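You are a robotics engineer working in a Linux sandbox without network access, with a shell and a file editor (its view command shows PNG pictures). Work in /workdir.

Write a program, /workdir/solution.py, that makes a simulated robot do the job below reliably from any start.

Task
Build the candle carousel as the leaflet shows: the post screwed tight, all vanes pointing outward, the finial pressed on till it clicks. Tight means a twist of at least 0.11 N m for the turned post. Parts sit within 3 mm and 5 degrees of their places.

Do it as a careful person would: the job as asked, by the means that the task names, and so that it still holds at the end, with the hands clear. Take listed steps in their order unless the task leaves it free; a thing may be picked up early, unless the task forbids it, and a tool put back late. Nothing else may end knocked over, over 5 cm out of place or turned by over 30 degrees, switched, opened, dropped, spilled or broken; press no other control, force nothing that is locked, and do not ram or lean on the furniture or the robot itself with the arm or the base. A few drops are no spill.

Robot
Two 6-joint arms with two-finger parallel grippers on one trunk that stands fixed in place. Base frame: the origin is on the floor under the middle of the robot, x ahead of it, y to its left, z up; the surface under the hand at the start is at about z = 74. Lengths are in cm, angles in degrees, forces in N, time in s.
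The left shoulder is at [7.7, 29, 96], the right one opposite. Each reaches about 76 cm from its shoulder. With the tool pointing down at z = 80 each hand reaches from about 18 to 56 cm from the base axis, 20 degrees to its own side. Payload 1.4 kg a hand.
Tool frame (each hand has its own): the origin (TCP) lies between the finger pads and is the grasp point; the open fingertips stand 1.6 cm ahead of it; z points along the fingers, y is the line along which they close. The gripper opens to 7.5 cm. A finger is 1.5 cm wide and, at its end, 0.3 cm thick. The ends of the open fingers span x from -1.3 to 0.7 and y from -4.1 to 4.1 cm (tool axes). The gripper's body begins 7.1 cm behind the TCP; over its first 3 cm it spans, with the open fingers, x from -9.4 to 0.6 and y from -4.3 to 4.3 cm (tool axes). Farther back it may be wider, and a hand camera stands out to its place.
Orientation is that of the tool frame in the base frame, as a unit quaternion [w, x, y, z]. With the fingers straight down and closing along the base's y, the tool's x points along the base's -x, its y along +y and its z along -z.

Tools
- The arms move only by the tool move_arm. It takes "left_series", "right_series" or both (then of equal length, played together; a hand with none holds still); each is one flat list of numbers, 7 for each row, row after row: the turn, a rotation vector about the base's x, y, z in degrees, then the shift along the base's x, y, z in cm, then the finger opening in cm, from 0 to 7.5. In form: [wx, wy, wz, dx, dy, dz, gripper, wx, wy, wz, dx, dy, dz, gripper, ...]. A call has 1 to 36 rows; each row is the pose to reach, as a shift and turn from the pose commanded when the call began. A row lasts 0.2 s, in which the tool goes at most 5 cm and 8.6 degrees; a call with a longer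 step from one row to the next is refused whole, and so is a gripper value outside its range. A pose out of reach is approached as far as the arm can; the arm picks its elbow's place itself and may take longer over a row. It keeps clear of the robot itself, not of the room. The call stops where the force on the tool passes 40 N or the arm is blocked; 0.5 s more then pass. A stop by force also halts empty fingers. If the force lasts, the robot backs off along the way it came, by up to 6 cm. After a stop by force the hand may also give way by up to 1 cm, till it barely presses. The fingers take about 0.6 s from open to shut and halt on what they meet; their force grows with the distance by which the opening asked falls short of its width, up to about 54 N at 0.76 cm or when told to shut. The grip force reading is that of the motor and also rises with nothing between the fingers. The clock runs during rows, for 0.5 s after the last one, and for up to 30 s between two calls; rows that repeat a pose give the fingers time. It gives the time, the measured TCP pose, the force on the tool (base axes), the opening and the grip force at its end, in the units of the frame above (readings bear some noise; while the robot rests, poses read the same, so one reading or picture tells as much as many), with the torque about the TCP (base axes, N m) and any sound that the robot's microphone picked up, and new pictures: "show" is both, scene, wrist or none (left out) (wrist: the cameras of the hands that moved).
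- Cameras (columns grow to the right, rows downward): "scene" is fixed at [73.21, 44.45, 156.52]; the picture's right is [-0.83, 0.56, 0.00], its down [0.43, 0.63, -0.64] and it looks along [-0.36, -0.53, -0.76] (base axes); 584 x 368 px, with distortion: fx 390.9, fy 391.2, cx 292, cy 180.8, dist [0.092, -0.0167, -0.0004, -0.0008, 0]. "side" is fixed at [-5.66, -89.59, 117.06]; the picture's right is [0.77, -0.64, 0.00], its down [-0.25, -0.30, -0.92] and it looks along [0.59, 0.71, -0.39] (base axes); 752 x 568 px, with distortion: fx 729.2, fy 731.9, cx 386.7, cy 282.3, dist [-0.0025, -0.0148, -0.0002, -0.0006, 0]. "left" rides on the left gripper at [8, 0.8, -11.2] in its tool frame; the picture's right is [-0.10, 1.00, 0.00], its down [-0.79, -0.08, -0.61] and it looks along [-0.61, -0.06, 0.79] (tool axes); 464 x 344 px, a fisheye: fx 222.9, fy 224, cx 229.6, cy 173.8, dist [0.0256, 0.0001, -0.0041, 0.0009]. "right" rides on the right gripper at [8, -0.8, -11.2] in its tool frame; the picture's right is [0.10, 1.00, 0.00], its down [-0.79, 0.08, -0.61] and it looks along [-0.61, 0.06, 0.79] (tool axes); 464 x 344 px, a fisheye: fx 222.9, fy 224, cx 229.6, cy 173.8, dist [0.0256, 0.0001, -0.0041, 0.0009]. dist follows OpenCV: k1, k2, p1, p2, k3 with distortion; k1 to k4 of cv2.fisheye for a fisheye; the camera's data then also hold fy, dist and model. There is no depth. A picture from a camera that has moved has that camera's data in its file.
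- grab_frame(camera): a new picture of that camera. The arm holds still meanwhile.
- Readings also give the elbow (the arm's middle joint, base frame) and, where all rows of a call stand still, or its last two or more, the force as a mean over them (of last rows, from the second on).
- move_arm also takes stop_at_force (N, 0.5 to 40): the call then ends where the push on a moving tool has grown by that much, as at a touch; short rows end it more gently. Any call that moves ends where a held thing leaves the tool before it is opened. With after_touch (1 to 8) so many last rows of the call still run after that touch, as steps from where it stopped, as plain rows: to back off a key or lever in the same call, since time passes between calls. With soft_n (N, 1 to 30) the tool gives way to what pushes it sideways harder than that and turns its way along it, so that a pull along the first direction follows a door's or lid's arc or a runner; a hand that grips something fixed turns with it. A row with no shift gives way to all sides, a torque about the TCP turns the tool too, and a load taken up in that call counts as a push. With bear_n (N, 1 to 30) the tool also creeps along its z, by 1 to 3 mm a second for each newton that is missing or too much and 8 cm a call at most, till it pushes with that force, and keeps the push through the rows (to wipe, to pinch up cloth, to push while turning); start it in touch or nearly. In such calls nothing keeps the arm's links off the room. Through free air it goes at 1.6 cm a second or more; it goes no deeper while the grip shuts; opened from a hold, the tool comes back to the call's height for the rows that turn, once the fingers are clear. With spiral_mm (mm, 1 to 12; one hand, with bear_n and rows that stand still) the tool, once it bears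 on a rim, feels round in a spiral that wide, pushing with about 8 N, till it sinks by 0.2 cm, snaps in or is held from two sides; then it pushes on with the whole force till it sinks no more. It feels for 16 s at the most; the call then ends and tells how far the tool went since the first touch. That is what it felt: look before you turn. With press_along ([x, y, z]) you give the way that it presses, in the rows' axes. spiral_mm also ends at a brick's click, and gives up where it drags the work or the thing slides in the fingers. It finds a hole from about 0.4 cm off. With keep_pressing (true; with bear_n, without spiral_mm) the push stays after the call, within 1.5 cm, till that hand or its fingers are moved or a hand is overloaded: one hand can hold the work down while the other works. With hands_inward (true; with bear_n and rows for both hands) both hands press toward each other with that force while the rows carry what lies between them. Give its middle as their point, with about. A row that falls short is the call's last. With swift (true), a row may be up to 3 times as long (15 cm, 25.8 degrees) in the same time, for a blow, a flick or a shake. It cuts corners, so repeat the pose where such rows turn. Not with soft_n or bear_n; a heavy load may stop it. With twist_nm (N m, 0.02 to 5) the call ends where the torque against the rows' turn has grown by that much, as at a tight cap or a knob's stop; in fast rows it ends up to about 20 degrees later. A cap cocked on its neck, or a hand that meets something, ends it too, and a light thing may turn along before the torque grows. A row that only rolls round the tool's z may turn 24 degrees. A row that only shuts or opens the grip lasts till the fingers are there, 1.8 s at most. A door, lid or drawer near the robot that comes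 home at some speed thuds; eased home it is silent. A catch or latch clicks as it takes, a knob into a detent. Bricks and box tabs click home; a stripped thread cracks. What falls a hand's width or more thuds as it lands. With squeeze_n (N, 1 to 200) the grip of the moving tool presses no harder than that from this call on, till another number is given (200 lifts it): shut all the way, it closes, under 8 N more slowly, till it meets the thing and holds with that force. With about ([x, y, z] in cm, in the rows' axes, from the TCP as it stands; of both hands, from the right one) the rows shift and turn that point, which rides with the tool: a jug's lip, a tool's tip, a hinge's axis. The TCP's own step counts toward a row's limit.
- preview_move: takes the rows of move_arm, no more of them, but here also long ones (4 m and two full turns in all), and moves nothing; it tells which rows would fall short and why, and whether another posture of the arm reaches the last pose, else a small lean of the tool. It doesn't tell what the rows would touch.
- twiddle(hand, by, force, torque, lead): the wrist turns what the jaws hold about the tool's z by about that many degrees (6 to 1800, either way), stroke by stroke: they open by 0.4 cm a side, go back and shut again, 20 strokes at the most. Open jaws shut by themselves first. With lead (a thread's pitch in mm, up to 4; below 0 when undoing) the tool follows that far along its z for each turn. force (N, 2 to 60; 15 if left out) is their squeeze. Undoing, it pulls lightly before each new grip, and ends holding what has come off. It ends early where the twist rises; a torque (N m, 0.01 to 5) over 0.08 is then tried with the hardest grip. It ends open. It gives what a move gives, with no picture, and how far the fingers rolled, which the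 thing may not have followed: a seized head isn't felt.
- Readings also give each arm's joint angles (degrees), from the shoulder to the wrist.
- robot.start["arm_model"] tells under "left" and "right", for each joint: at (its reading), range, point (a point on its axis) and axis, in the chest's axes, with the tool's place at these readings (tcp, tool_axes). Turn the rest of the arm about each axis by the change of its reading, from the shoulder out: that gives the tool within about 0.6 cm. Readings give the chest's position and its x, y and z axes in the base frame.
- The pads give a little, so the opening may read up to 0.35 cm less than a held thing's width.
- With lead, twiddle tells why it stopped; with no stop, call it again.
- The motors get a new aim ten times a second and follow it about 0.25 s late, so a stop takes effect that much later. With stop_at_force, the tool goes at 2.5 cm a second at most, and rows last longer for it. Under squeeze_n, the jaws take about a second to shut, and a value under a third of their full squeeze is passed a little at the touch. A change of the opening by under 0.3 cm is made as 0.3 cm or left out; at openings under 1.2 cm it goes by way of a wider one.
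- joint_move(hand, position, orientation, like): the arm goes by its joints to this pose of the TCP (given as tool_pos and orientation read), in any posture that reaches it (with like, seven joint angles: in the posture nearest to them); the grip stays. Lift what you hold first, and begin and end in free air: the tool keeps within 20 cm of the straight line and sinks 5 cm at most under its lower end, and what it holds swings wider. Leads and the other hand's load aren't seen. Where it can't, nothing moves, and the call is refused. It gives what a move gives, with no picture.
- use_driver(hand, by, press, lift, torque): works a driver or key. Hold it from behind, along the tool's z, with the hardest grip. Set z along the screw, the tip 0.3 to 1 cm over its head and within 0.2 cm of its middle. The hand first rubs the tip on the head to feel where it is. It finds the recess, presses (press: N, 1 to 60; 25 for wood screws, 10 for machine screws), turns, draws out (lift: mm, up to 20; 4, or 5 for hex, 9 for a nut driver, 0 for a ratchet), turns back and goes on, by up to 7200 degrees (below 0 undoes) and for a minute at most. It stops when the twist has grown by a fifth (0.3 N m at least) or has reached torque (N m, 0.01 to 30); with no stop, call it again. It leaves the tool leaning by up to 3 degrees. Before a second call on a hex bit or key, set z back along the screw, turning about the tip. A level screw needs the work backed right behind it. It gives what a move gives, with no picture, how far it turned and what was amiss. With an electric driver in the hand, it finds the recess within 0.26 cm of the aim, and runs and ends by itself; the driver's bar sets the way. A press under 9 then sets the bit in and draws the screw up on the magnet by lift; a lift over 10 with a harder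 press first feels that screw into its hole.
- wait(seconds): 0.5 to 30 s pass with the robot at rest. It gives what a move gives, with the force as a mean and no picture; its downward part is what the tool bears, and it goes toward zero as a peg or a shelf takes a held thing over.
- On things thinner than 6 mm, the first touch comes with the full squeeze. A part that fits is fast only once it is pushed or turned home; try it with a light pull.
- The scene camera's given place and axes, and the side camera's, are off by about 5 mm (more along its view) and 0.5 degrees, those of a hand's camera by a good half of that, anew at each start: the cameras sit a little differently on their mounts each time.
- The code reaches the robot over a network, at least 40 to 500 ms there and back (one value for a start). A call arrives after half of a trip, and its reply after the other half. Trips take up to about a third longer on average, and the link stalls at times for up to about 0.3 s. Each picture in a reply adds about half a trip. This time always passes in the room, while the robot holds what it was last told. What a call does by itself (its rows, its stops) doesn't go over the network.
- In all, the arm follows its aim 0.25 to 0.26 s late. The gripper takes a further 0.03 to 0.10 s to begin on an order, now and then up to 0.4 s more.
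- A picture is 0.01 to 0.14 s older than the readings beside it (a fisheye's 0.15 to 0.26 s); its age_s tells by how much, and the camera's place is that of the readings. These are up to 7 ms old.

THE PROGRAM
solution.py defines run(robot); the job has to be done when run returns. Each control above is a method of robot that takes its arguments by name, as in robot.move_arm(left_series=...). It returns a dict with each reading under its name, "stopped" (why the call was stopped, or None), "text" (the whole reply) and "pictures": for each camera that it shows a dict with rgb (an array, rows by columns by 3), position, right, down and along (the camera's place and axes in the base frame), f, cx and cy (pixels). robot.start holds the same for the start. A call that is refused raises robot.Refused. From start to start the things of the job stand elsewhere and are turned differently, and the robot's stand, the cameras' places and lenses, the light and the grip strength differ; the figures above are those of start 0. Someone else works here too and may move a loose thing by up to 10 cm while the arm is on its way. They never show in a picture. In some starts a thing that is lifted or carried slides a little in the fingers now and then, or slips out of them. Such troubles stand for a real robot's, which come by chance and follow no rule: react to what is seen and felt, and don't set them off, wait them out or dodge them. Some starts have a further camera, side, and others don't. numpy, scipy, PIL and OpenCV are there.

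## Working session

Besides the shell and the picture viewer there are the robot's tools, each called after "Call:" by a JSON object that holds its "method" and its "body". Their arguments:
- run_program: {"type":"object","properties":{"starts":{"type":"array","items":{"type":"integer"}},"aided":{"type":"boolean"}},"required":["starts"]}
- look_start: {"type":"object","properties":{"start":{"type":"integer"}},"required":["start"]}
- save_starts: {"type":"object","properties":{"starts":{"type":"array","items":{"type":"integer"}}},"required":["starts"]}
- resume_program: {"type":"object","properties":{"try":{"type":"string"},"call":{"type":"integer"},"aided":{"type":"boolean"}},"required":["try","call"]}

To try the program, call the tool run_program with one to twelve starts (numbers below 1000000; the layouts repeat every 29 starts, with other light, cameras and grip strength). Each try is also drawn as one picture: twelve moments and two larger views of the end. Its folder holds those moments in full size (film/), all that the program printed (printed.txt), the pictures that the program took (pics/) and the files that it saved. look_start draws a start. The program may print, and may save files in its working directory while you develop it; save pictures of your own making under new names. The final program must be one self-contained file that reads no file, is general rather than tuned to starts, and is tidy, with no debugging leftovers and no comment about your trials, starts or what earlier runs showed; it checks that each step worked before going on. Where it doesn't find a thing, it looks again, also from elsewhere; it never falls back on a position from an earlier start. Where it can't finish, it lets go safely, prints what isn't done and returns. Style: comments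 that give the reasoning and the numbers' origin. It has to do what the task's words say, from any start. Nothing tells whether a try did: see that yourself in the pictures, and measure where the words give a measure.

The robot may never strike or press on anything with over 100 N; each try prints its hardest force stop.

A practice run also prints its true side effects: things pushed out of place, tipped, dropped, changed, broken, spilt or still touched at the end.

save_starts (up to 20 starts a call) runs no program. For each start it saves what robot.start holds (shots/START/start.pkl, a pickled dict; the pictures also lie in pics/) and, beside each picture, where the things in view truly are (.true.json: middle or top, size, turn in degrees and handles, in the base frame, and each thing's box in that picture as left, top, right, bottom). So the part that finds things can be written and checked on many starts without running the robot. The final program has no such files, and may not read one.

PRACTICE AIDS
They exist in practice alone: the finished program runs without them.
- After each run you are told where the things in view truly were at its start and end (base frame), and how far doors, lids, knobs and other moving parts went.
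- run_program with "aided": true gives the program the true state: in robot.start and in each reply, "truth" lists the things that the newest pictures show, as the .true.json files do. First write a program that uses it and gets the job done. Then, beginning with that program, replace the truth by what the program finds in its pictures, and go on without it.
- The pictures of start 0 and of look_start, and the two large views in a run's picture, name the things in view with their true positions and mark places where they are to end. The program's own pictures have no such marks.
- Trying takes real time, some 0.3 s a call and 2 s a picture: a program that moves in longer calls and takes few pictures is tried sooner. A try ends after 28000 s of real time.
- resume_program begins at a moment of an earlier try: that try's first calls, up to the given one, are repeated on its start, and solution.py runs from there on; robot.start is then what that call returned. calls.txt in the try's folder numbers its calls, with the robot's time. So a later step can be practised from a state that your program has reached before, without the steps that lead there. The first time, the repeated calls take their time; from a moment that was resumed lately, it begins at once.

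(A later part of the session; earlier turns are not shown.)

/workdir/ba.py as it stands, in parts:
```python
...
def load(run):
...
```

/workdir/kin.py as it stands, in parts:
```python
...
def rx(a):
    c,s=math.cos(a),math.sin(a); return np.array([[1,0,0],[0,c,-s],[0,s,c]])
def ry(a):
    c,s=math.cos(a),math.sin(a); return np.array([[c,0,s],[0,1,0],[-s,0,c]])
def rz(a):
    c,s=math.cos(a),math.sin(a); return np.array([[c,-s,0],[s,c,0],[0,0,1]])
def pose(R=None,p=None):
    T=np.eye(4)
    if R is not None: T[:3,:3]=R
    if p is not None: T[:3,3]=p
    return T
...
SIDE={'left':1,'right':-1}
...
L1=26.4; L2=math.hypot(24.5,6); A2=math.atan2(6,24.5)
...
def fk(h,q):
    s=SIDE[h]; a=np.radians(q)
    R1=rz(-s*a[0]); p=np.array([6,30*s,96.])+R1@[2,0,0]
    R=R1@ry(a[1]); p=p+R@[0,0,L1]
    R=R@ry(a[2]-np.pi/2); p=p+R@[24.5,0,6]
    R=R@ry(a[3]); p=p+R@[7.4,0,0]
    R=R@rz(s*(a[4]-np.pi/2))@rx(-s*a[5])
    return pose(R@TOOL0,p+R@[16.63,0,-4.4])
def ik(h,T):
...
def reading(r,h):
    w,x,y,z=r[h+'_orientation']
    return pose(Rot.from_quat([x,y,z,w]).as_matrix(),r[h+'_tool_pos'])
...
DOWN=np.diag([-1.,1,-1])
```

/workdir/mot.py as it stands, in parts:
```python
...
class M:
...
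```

View /workdir/v/a.png

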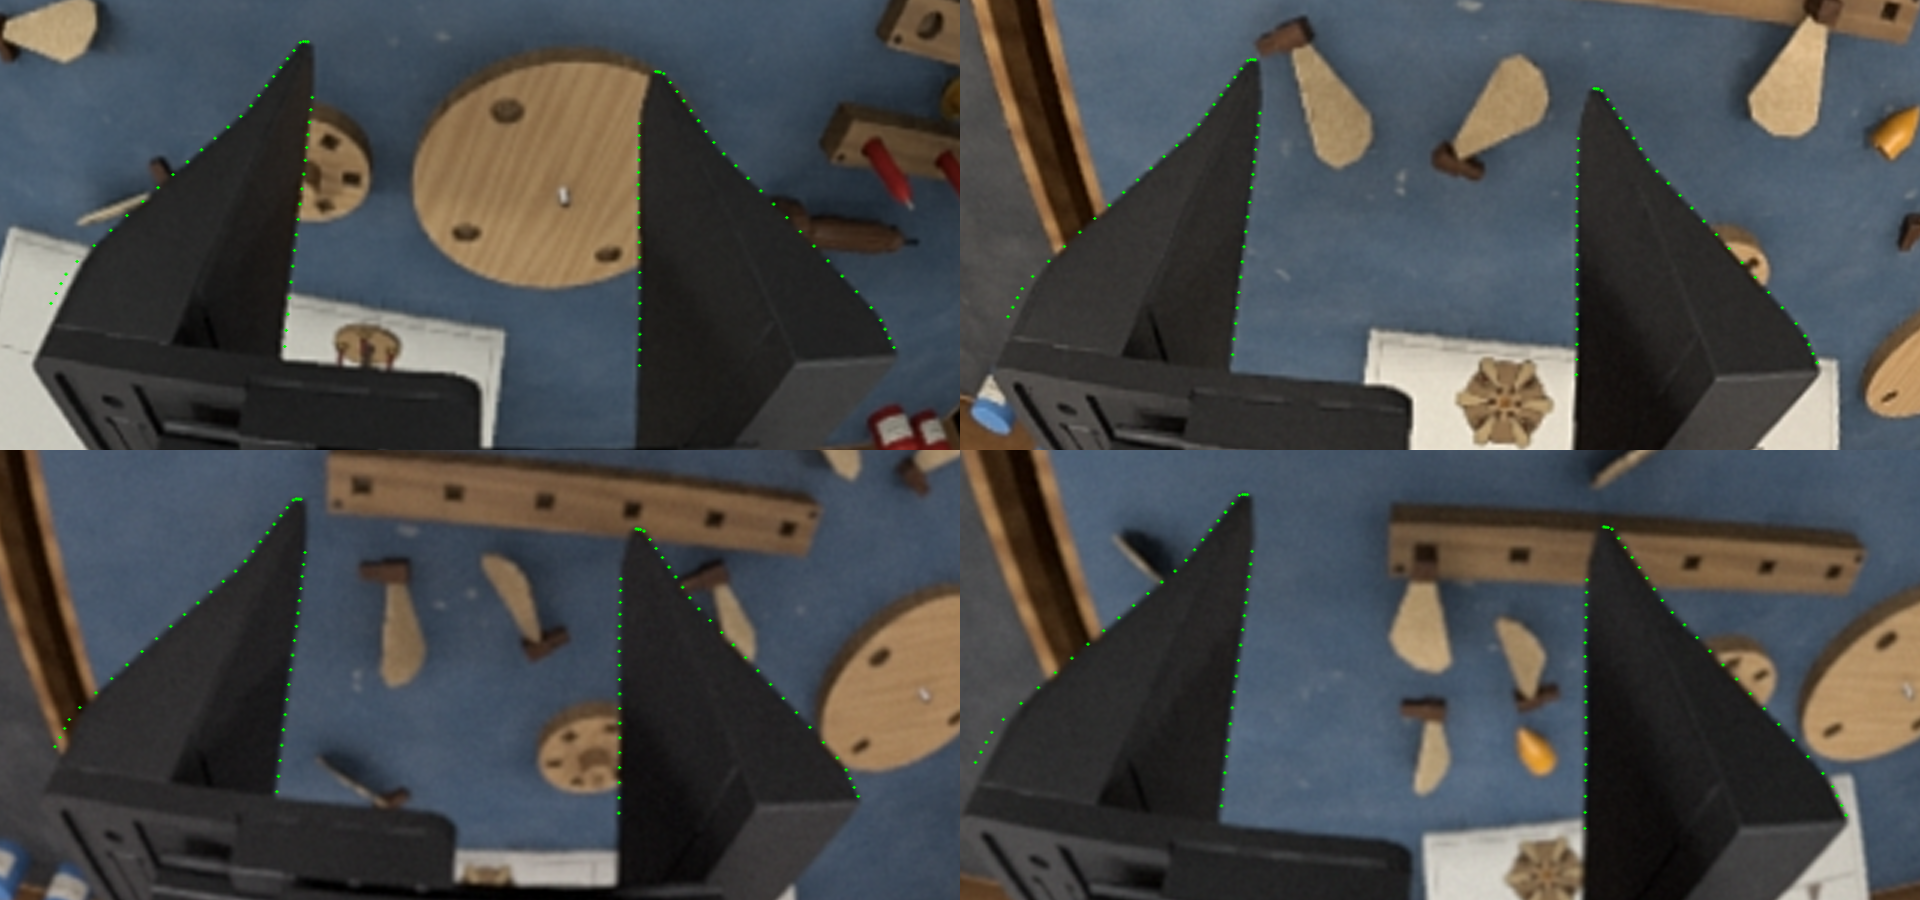

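```bash
cd /workdir
cat > solution.py <<'E'
import sys,os,time
sys.path.insert(0,'/workdir')
from mot import *
def run(robot):
    m=M(robot); t0=time.time(); rng=np.random.default_rng(1)
    cmd={h:m.T(h) for h in SIDE}; out=[]
    def send(path,**k):
        ser={}
        for h in SIDE:
            T0=cmd[h]; o=[]
            for T in path[h]: o+=list(np.degrees(Rot.from_matrix(T[:3,:3]@T0[:3,:3].T).as_rotvec()))+list(T[:3,3]-T0[:3,3])+[7.5]
            ser[h+'_series']=[float(x) for x in o]; cmd[h]=path[h][-1]
        r=robot.move_arm(**ser,**k)
        if r['stopped']: print(r['stopped'])
        out.append(({h:cmd[h].copy() for h in SIDE},{k:v for k,v in r.items() if k not in('truth','pictures','text')}))
    goal={'left':pose(DOWN,[44,22,90]),'right':pose(ry(-.6)@DOWN,[55,-20,88])}
    send({h:[pose(Rot.from_rotvec(Rot.from_matrix(goal[h][:3,:3]@cmd[h][:3,:3].T).as_rotvec()*k/10).as_matrix()@cmd[h][:3,:3],cmd[h][:3,3]+(goal[h][:3,3]-cmd[h][:3,3])*k/10) for k in range(1,11)] for h in SIDE})
    q={h:ik(h,goal[h]) for h in SIDE}
    for i in range(3): send({h:[fk(h,q[h])] for h in SIDE})
    seq=[.25]*14+[-.25]*22+[.1]*30+[0]*2+[-2,0,2,0,-1,0,1,0]
    for d in seq:
        for h in SIDE: q[h]=q[h]+d*np.array([1,1,-1,1,1,1])
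        send({h:[fk(h,q[h])] for h in SIDE})
    pickle.dump(out,open('log.pkl','wb')); print(time.time()-t0)
E
```

```text
(no output)
```

Call:
{"method": "run_program", "body": {"starts": [0,1]}}

```text
start 0: the program ran to its end; ended at 75 s after 80 calls; force stops 0; side effects: none; picture: runs/006_start0/film.png
truly, at the start (base frame, cm): round carousel base middle [52.4, -12.8, 75.5], turned -4.0 degrees; brass candle socket middle [62.7, 5.5, 75.6], turned 167.0 degrees; small red taper middle [45.4, 28.8, 78.0], turned -90.0 degrees; brass candle socket middle [30.1, -2.5, 75.6], turned 57.0 degrees; small red taper middle [45.4, 21.6, 78.0], turned -90.0 degrees; brass candle socket middle [40.7, 13.4, 75.6], turned -101.0 degrees; small red taper middle [45.4, 14.4, 78.0], turned -90.0 degrees; brass candle socket middle [30.1, -10.2, 75.6], turned 79.0 degrees; small red taper middle [45.4, 7.2, 78.0], turned -90.0 degrees; vane hub middle [53.3, -29.1, 76.4], turned -92.0 degrees; wooden vane middle [34.6, -17.0, 75.3], turned 81.0 degrees; wooden vane middle [33.6, -53.1, 75.8], turned -33.0 degrees; wooden vane middle [45.7, -45.8, 75.3], turned 100.0 degrees; wooden vane middle [29.6, -32.0, 75.3], turned -76.0 degrees; wooden vane middle [58.4, -42.2, 75.3], turned -62.0 degrees; wooden vane middle [54.3, -58.1, 75.3], turned 164.0 degrees
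truly, at the end (base frame, cm): round carousel base middle [52.4, -12.8, 75.5], turned -4.0 degrees; brass candle socket middle [62.7, 5.5, 75.6], turned 167.0 degrees; small red taper middle [45.4, 28.8, 78.0], turned -90.0 degrees; brass candle socket middle [30.1, -2.5, 75.6], turned 57.0 degrees; small red taper middle [45.4, 21.6, 78.0], turned -90.0 degrees; brass candle socket middle [40.7, 13.4, 75.6], turned -101.0 degrees; small red taper middle [45.4, 14.4, 78.0], turned -90.0 degrees; brass candle socket middle [30.1, -10.2, 75.6], turned 79.0 degrees; small red taper middle [45.4, 7.2, 78.0], turned -90.0 degrees; vane hub middle [53.3, -29.1, 76.4], turned -92.0 degrees; wooden vane middle [34.6, -17.0, 75.3], turned 81.0 degrees; wooden vane middle [33.6, -53.1, 75.8], turned -33.0 degrees; wooden vane middle [45.7, -45.8, 75.3], turned 100.0 degrees; wooden vane middle [29.6, -32.0, 75.3], turned -76.0 degrees; wooden vane middle [58.4, -42.2, 75.3], turned -62.0 degrees; wooden vane middle [54.3, -58.1, 75.3], turned 164.0 degrees
39.80592441558838

start 1: the program ran to its end; ended at 81 s after 80 calls; force stops 0; side effects: none; picture: runs/006_start1/film.png
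truly, at the start (base frame, cm): round carousel base middle [64.1, 10.9, 75.5], turned 4.0 degrees; brass candle socket middle [47.0, 9.3, 75.6], turned -148.0 degrees; small red taper middle [40.4, 38.8, 78.0], turned -90.0 degrees; brass candle socket middle [27.6, 21.8, 75.7], turned 67.0 degrees; small red taper middle [40.4, 31.6, 78.0], turned -90.0 degrees; brass candle socket middle [47.8, 19.3, 75.6], turned 163.0 degrees; small red taper middle [40.4, 24.4, 78.0], turned -90.0 degrees; brass candle socket middle [54.1, 26.4, 75.6], turned 6.0 degrees; small red taper middle [40.4, 17.2, 78.0], turned -90.0 degrees; vane hub middle [53.4, -20.6, 76.4], turned -45.0 degrees; wooden vane middle [47.6, -1.0, 75.3], turned 105.0 degrees; wooden vane middle [35.2, -21.7, 76.4], turned 0.0 degrees; wooden vane middle [26.3, -23.5, 75.3], turned -66.0 degrees; wooden vane middle [26.5, -7.0, 75.3], turned 82.0 degrees; wooden vane middle [40.8, -48.1, 75.3], turned 26.0 degrees; wooden vane middle [41.8, -37.7, 75.3], turned 149.0 degrees
truly, at the end (base frame, cm): round carousel base middle [64.1, 10.9, 75.5], turned 4.0 degrees; brass candle socket middle [47.0, 9.3, 75.6], turned -148.0 degrees; small red taper middle [40.4, 38.8, 78.0], turned -90.0 degrees; brass candle socket middle [27.6, 21.8, 75.7], turned 67.0 degrees; small red taper middle [40.4, 31.6, 78.0], turned -90.0 degrees; brass candle socket middle [47.8, 19.3, 75.6], turned 163.0 degrees; small red taper middle [40.4, 24.4, 78.0], turned -90.0 degrees; brass candle socket middle [54.1, 26.4, 75.6], turned 6.0 degrees; small red taper middle [40.4, 17.2, 78.0], turned -90.0 degrees; vane hub middle [53.4, -20.6, 76.4], turned -45.0 degrees; wooden vane middle [47.6, -1.0, 75.3], turned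 105.0 degrees; wooden vane middle [35.2, -21.7, 76.4], turned 0.0 degrees; wooden vane middle [26.3, -23.5, 75.3], turned -66.0 degrees; wooden vane middle [26.5, -7.0, 75.3], turned 82.0 degrees; wooden vane middle [40.8, -48.1, 75.3], turned 26.0 degrees; wooden vane middle [41.8, -37.7, 75.3], turned 149.0 degrees
41.239128828048706
```

```bash
cd /workdir; ls -la --time-style=full-iso runs/006_start*/printed.txt runs/006_start*/solution.py
cat >> kin.py <<'E'
def frames(h,q):
    s=SIDE[h]; a=np.radians(q); out=[]
    R=rz(-s*a[0]); p=np.array([6,30*s,96.]); out.append((p,np.array([0,0,-s]),R)); p=p+R@[2,0,0]
    R=R@ry(a[1]); out.append((p,R[:,1],R)); p=p+R@[0,0,L1]
    R=R@ry(a[2]-np.pi/2); out.append((p,R[:,1],R)); p=p+R@[24.5,0,6]
    R=R@ry(a[3]); out.append((p,R[:,1],R)); p=p+R@[7.4,0,0]
    R=R@rz(s*(a[4]-np.pi/2)); out.append((p,s*R[:,2],R)); R=R@rx(-s*a[5]); out.append((p,-s*R[:,0],R)); return out
E
cat > plot.py <<'E'
import numpy as np,cv2
def plot(series,w=480,h=260,title=''):
    im=np.full((h,w,3),255,np.uint8); al=np.concatenate([np.asarray(s,float) for s in series]); lo,hi=al.min(),al.max()+1e-9
    for s,c in zip(series,[(255,0,0),(0,0,255),(0,150,0),(0,0,0),(200,0,200),(0,160,200)]):
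        pts=np.c_[np.linspace(5,w-5,len(s)),h-10-(np.asarray(s)-lo)/(hi-lo)*(h-35)].astype(np.int32); cv2.polylines(im,[pts],False,c,1,cv2.LINE_AA)
        for p in pts: cv2.circle(im,tuple(map(int,p)),2,c,-1)
    cv2.putText(im,f'{title} {lo:.2f}..{hi:.2f}',(5,15),0,.5,(0,0,0)); return im
def grid(g,cols,fn='v/a.png'):
    g=list(g)
    while len(g)%cols: g.append(g[0]*0)
    cv2.imwrite(fn,np.vstack([np.hstack(g[j:j+cols]) for j in range(0,len(g),cols)]))
E
cat > t7.py <<'E'
from kin import *; from plot import *; import pickle
g=[]
for s,h in ((0,'left'),(1,'right')):
    L=pickle.load(open(f'runs/006_start{s}/log.pkl','rb'))
    qc=np.array([ik(h,c[h]) for c,r in L]); q=np.array([np.delete(r[h+'_joint angles'],2) for c,r in L]); q2=np.array([ik(h,reading(r,h)) for c,r in L])
    tau=np.array([[(np.cross(reading(r,h)[:3,3]-a,r[h+'_ft_force'])/100+r[h+'_moment'])@b for a,b,_ in frames(h,ik(h,reading(r,h)))] for c,r in L])
    for j in range(6):
        A=np.c_[qc[:,j]-q2[:,j],np.ones(len(q))]; k=np.linalg.lstsq(A,tau[:,j],rcond=None)[0]
        g.append(plot([qc[:,j]-qc[0,j],q2[:,j]-qc[0,j],qc[:,j]-q2[:,j],(tau[:,j]-k[1])/k[0]],title=f'{h} J{j+1} k={k[0]:.2f} o={k[1]:.2f}'))
grid(g,3)
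E
python3 t7.py
```

```text
-rw-r--r-- 1 agent agent   18 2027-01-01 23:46:04.857993687 +0000 runs/006_start0/printed.txt
-rw-r--r-- 1 agent agent 1315 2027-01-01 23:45:24.373940371 +0000 runs/006_start0/solution.py
-rw-r--r-- 1 agent agent   19 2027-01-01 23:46:06.290825868 +0000 runs/006_start1/printed.txt
-rw-r--r-- 1 agent agent 1315 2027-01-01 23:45:24.364621444 +0000 runs/006_start1/solution.py
```

View /workdir/v/a.png

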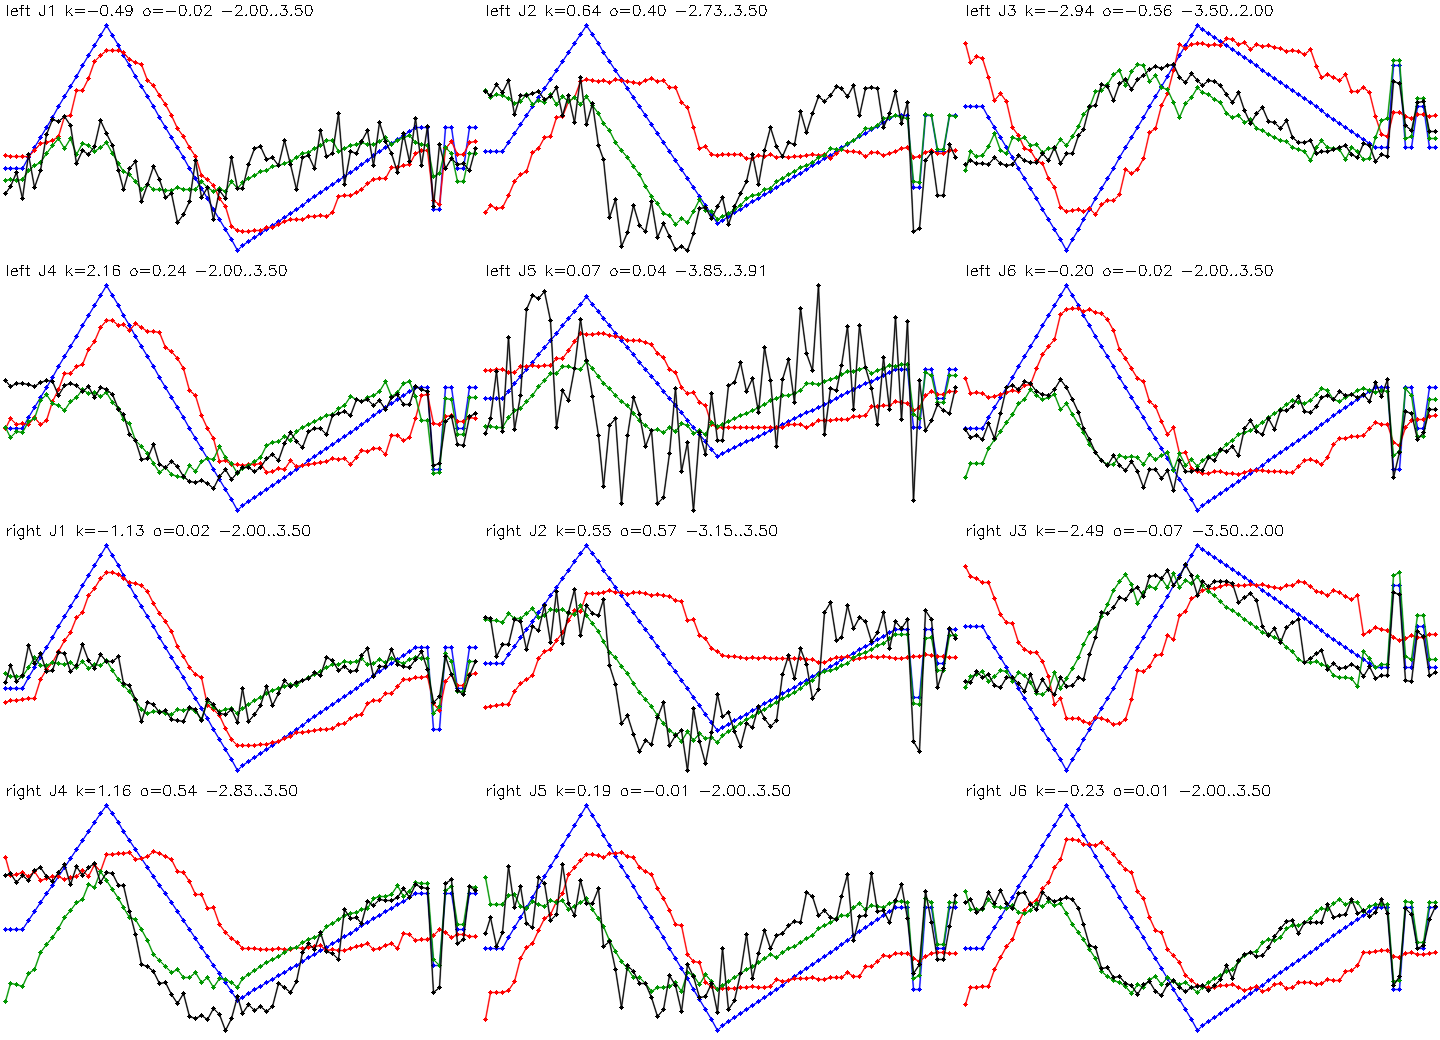

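```bash
cd /workdir; ls -la; wc -l *.py
```

```text
total 152
drwxr-xr-x  8 agent agent  4096 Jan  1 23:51 .
drwxr-xr-x 22 root  root   4096 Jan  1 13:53 ..
drwxr-xr-x  2 agent agent  4096 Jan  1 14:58 __pycache__
-rw-r--r--  1 agent agent  5995 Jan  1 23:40 ba.py
-rw-r--r--  1 agent agent 15456 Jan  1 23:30 ba0.pkl
-rw-r--r--  1 agent agent   466 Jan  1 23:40 ba1.pkl
-rw-r--r--  1 agent agent 16844 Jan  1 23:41 ba2.pkl
-rw-r--r--  1 agent agent   759 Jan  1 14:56 k0.py
-rw-r--r--  1 agent agent  2498 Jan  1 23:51 kin.py
-rw-r--r--  1 agent agent  3152 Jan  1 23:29 mdl.py
-rw-r--r--  1 agent agent  2766 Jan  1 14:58 mot.py
drwxr-xr-x  2 agent agent  4096 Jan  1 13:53 pics
-rw-r--r--  1 agent agent   741 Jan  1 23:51 plot.py
drwxr-xr-x  8 agent agent  4096 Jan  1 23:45 runs
drwxr-xr-x 42 agent agent  4096 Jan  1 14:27 shots
-rw-r--r--  1 agent agent  5284 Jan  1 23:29 shp.py
-rw-r--r--  1 agent agent  1315 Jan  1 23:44 solution.py
drwxr-xr-x  3 agent agent  4096 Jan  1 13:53 start0
-rw-r--r--  1 agent agent  1327 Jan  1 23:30 t1.py
-rw-r--r--  1 agent agent  1510 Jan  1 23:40 t2.py
-rw-r--r--  1 agent agent  1411 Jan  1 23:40 t3.py
-rw-r--r--  1 agent agent  3359 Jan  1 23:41 t4.py
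-rw-r--r--  1 agent agent   749 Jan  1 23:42 t5.py
-rw-r--r--  1 agent agent  3252 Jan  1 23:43 t6.py
-rw-r--r--  1 agent agent   723 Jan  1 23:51 t7.py
-rw-r--r--  1 agent agent   376 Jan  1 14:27 truth.py
drwxr-xr-x  2 agent agent  4096 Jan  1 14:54 v
-rw-r--r--  1 agent agent  1905 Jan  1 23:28 vis0.py
   99 ba.py
   15 k0.py
   54 kin.py
   46 mdl.py
   54 mot.py
   11 plot.py
   86 shp.py
   24 solution.py
   21 t1.py
   27 t2.py
   23 t3.py
   57 t4.py
   13 t5.py
   49 t6.py
   10 t7.py
    8 truth.py
   36 vis0.py
  633 total
```

```bash
cd /workdir; cat kin.py mot.py vis0.py truth.py
```

```text
import numpy as np, math
from scipy.spatial.transform import Rotation as Rot
def rx(a):
    c,s=math.cos(a),math.sin(a); return np.array([[1,0,0],[0,c,-s],[0,s,c]])
def ry(a):
    c,s=math.cos(a),math.sin(a); return np.array([[c,0,s],[0,1,0],[-s,0,c]])
def rz(a):
    c,s=math.cos(a),math.sin(a); return np.array([[c,-s,0],[s,c,0],[0,0,1]])
def pose(R=None,p=None):
    T=np.eye(4)
    if R is not None: T[:3,:3]=R
    if p is not None: T[:3,3]=p
    return T
def inv(T): return pose(T[:3,:3].T,-T[:3,:3].T@T[:3,3])
def unit(v): v=np.asarray(v,float); return v/np.linalg.norm(v)
SIDE={'left':1,'right':-1}
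TOOL0=np.array([[0,0,1],[0,1,0],[-1,0,0.]])
L1=26.4; L2=math.hypot(24.5,6); A2=math.atan2(6,24.5)
LIM=np.array([[-148,173],[-88,118],[2,175],[-88,88],[2,178],[-118,118.]])
def fk(h,q):
    s=SIDE[h]; a=np.radians(q)
    R1=rz(-s*a[0]); p=np.array([6,30*s,96.])+R1@[2,0,0]
    R=R1@ry(a[1]); p=p+R@[0,0,L1]
    R=R@ry(a[2]-np.pi/2); p=p+R@[24.5,0,6]
    R=R@ry(a[3]); p=p+R@[7.4,0,0]
    R=R@rz(s*(a[4]-np.pi/2))@rx(-s*a[5])
    return pose(R@TOOL0,p+R@[16.63,0,-4.4])
def ik(h,T):
    s=SIDE[h]; R=T[:3,:3]
    W=T[:3,3]-16.63*R[:,2]-4.4*R[:,0]-[6,30*s,96.]
    a1=math.atan2(W[1],W[0]); M=rz(-a1)@R@TOOL0.T
    a5=math.asin(max(-1,min(1,M[1,0]))); ph=math.atan2(-M[2,0],M[0,0]); a6=math.atan2(-M[1,2],M[1,1])
    u=math.hypot(W[0],W[1])-2-7.4*math.cos(ph); v=W[2]+7.4*math.sin(ph)
    d=math.hypot(u,v)
    if d>L1+L2-1e-6 or d<3: return None
    e1=math.atan2(v,u)+math.acos((L1*L1+d*d-L2*L2)/(2*L1*d))
    e2=math.atan2(v-L1*math.sin(e1),u-L1*math.cos(e1))
    a2=np.pi/2-e1; a3=A2-e2-a2; a4=(ph-a2-a3+np.pi)%(2*np.pi)-np.pi
    return np.degrees([-s*a1,a2,a3+np.pi/2,a4,s*a5+np.pi/2,-s*a6])
def ok(h,T,m=3):
    q=ik(h,T)
    return q is not None and np.all(q>LIM[:,0]+m) and np.all(q<LIM[:,1]-m)
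def reading(r,h):
    w,x,y,z=r[h+'_orientation']
    return pose(Rot.from_quat([x,y,z,w]).as_matrix(),r[h+'_tool_pos'])
def campose(p): return pose(np.array([p['right'],p['down'],p['along']]).T,p['position'])
DOWN=np.diag([-1.,1,-1])
def frames(h,q):
    s=SIDE[h]; a=np.radians(q); out=[]
    R=rz(-s*a[0]); p=np.array([6,30*s,96.]); out.append((p,np.array([0,0,-s]),R)); p=p+R@[2,0,0]
    R=R@ry(a[1]); out.append((p,R[:,1],R)); p=p+R@[0,0,L1]
    R=R@ry(a[2]-np.pi/2); out.append((p,R[:,1],R)); p=p+R@[24.5,0,6]
    R=R@ry(a[3]); out.append((p,R[:,1],R)); p=p+R@[7.4,0,0]
    R=R@rz(s*(a[4]-np.pi/2)); out.append((p,s*R[:,2],R)); R=R@rx(-s*a[5]); out.append((p,-s*R[:,0],R)); return out
from kin import *
import pickle,time
def look_at(h,cam_pos,target,camT,roll=0):
    "tool pose with camera at cam_pos looking at target; picks the roll that's reachable"
    z=unit(np.array(target,float)-cam_pos); best=None
    for a in range(0,360,10):
        ref=np.array([math.cos(math.radians(a)),math.sin(math.radians(a)),0.001])
        x=unit(np.cross(ref,z)); y=np.cross(z,x)
        T=pose(np.array([x,y,z]).T,cam_pos)@inv(camT)
        q=ik(h,T)
        if q is None: continue
        m=min((q-LIM[:,0]).min(),(LIM[:,1]-q).min())
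        if m<4: continue
        sc=abs(q[5])+abs(q[4]-90)
        if best is None or sc<best[0]: best=(sc,T)
    return None if best is None else best[1]
class M:
    def __init__(s,robot):
        s.r=robot; s.last=robot.start; s.log=[]; s.gap={'left':7.5,'right':7.5}
        s.camT={h:inv(reading(s.last,h))@campose(s.last['pictures'][h]) for h in SIDE} if 'left' in s.last.get('pictures',{}) and 'right' in s.last['pictures'] else None
    def rec(s,r,tag=''):
        s.last={**s.last,**r}; s.log.append((tag,r)); return r
    def T(s,h): return reading(s.last,h)
    def rows(s,h,Ts,gap=None,ref=None,**kw):
        if gap is not None: s.gap[h]=gap
        T0=s.T(h) if ref is None else ref; out=[]
        for T in Ts:
            out+=list(np.degrees(Rot.from_matrix(T[:3,:3]@T0[:3,:3].T).as_rotvec()))+list(T[:3,3]-T0[:3,3])+[s.gap[h]]
        return s.rec(s.r.move_arm(**{h+'_series':[float(x) for x in out]},**kw))
    def line(s,T0,T1,step=4,deg=8):
        w=Rot.from_matrix(T1[:3,:3]@T0[:3,:3].T).as_rotvec(); d=T1[:3,3]-T0[:3,3]
        n=max(1,int(np.ceil(max(np.linalg.norm(d)/step,np.degrees(np.linalg.norm(w))/deg))))
        return [pose(Rot.from_rotvec(w*k/n).as_matrix()@T0[:3,:3],T0[:3,3]+d*k/n) for k in range(1,n+1)]
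    def go(s,h,T1,gap=None,step=4,**kw):
        Ts=s.line(s.T(h),T1,step); ref=s.T(h)
        while len(Ts)>35:
            s.rows(h,Ts[:35],gap,ref=ref); ref=Ts[34]; Ts=Ts[35:]
        return s.rows(h,Ts+[Ts[-1]],gap,ref=ref,**kw)
    def goj(s,h,T1,gap=None,**kw):
        q0=ik(h,s.T(h)); q1=ik(h,T1); n=1
        while True:
            Ts=[fk(h,q0+(q1-q0)*k/n) for k in range(n+1)]
            if all(len(s.line(a,b,4.5,8))==1 for a,b in zip(Ts,Ts[1:])): break
            n+=1
        ref=Ts[0]; Ts=Ts[1:]
        while len(Ts)>18:
            s.rows(h,Ts[:18],gap,ref=ref); ref=Ts[17]; Ts=Ts[18:]
        return s.rows(h,Ts+[Ts[-1]],gap,ref=ref,**kw)
    def err(s,h,T1):
        T=s.T(h); return np.r_[T[:3,3]-T1[:3,3],np.degrees(Rot.from_matrix(T[:3,:3]@T1[:3,:3].T).as_rotvec())].round(2)
    def shot(s,c,tag=''):
        r=s.r.grab_frame(camera=c); s.log.append((tag,{**s.last,**r})); return r
    def save(s,name='log.pkl'):
        pickle.dump(s.log,open(name,'wb'))
from kin import *
import cv2
class View:
    def __init__(s,pic):
        s.rgb=np.ascontiguousarray(pic['rgb']); s.T=campose(pic)
        U,_,Vt=np.linalg.svd(s.T[:3,:3]); s.T[:3,:3]=U@Vt
        s.f=np.array([pic['f'],pic.get('fy',pic['f'])]); s.c=np.array([pic['cx'],pic['cy']])
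        s.k=np.array(pic['dist'],float); s.fish=pic['model']=='fisheye'
        s.h,s.w=s.rgb.shape[:2]; s.img=s.rgb.astype(np.float32)
    def project(s,X):
        if s.fish:
            r=np.hypot(X[...,0],X[...,1])+1e-9; t=np.arctan2(r,X[...,2]); t2=np.minimum(t*t,2.5); k=s.k
            return X[...,:2]*(t*(1+t2*(k[0]+t2*(k[1]+t2*(k[2]+t2*k[3]))))/r)[...,None]*s.f+s.c
        u=X[...,:2]/np.maximum(X[...,2:],1e-3); x,y=u[...,0],u[...,1]; r2=np.minimum(x*x+y*y,2); k=s.k
        g=1+r2*(k[0]+r2*(k[1]+r2*k[4]))
        return np.stack([x*g+2*k[2]*x*y+k[3]*(r2+2*x*x),y*g+k[2]*(r2+2*y*y)+2*k[3]*x*y],-1)*s.f+s.c
    def rays(s,uv):
        d=(np.asarray(uv,float)-s.c)/s.f; k=s.k
        if s.fish:
            r=np.hypot(d[...,0],d[...,1])+1e-9; t=r.copy()
            for _ in range(5): t2=t*t; t=r/(1+t2*(k[0]+t2*(k[1]+t2*(k[2]+t2*k[3]))))
            return np.concatenate([d*(np.sin(t)/r)[...,None],np.cos(t)[...,None]],-1)
        X=np.concatenate([d,np.ones(d.shape[:-1]+(1,))],-1)
        for _ in range(6): X[...,:2]+=d-(s.project(X)-s.c)/s.f
        return X/np.linalg.norm(X,axis=-1,keepdims=True)
    def pix(s,P,T=None):
        T=s.T if T is None else T
        return s.project((P-T[:3,3])@T[:3,:3])
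    def onplane(s,uv,z,T=None):
        T=s.T if T is None else T
        d=s.rays(uv)@T[:3,:3].T
        return T[:3,3]+d*((z-T[2,3])/d[...,2])[...,None]
def ortho(v,z,x0,x1,y0,y1,res=0.1,T=None):
    X,Y=np.meshgrid(np.arange(x1,x0,-res),np.arange(y1,y0,-res),indexing='ij')
    uv=v.pix(np.stack([X,Y,X*0+z],-1),T).astype(np.float32)
    return cv2.remap(v.rgb,uv[...,0],uv[...,1],cv2.INTER_CUBIC)
import json,glob,pickle
def things(s):
    out=[]
    for f in sorted(glob.glob(f'shots/{s}/pics/*.true.json')):
        for t in json.load(open(f))['things']:
            if not any(o['name']==t['name'] and o['centre']==t['centre'] for o in out): out.append(t)
    return sorted(out,key=lambda t:t['name'])
def start(s): return pickle.load(open(f'shots/{s}/start.pkl','rb'))
```

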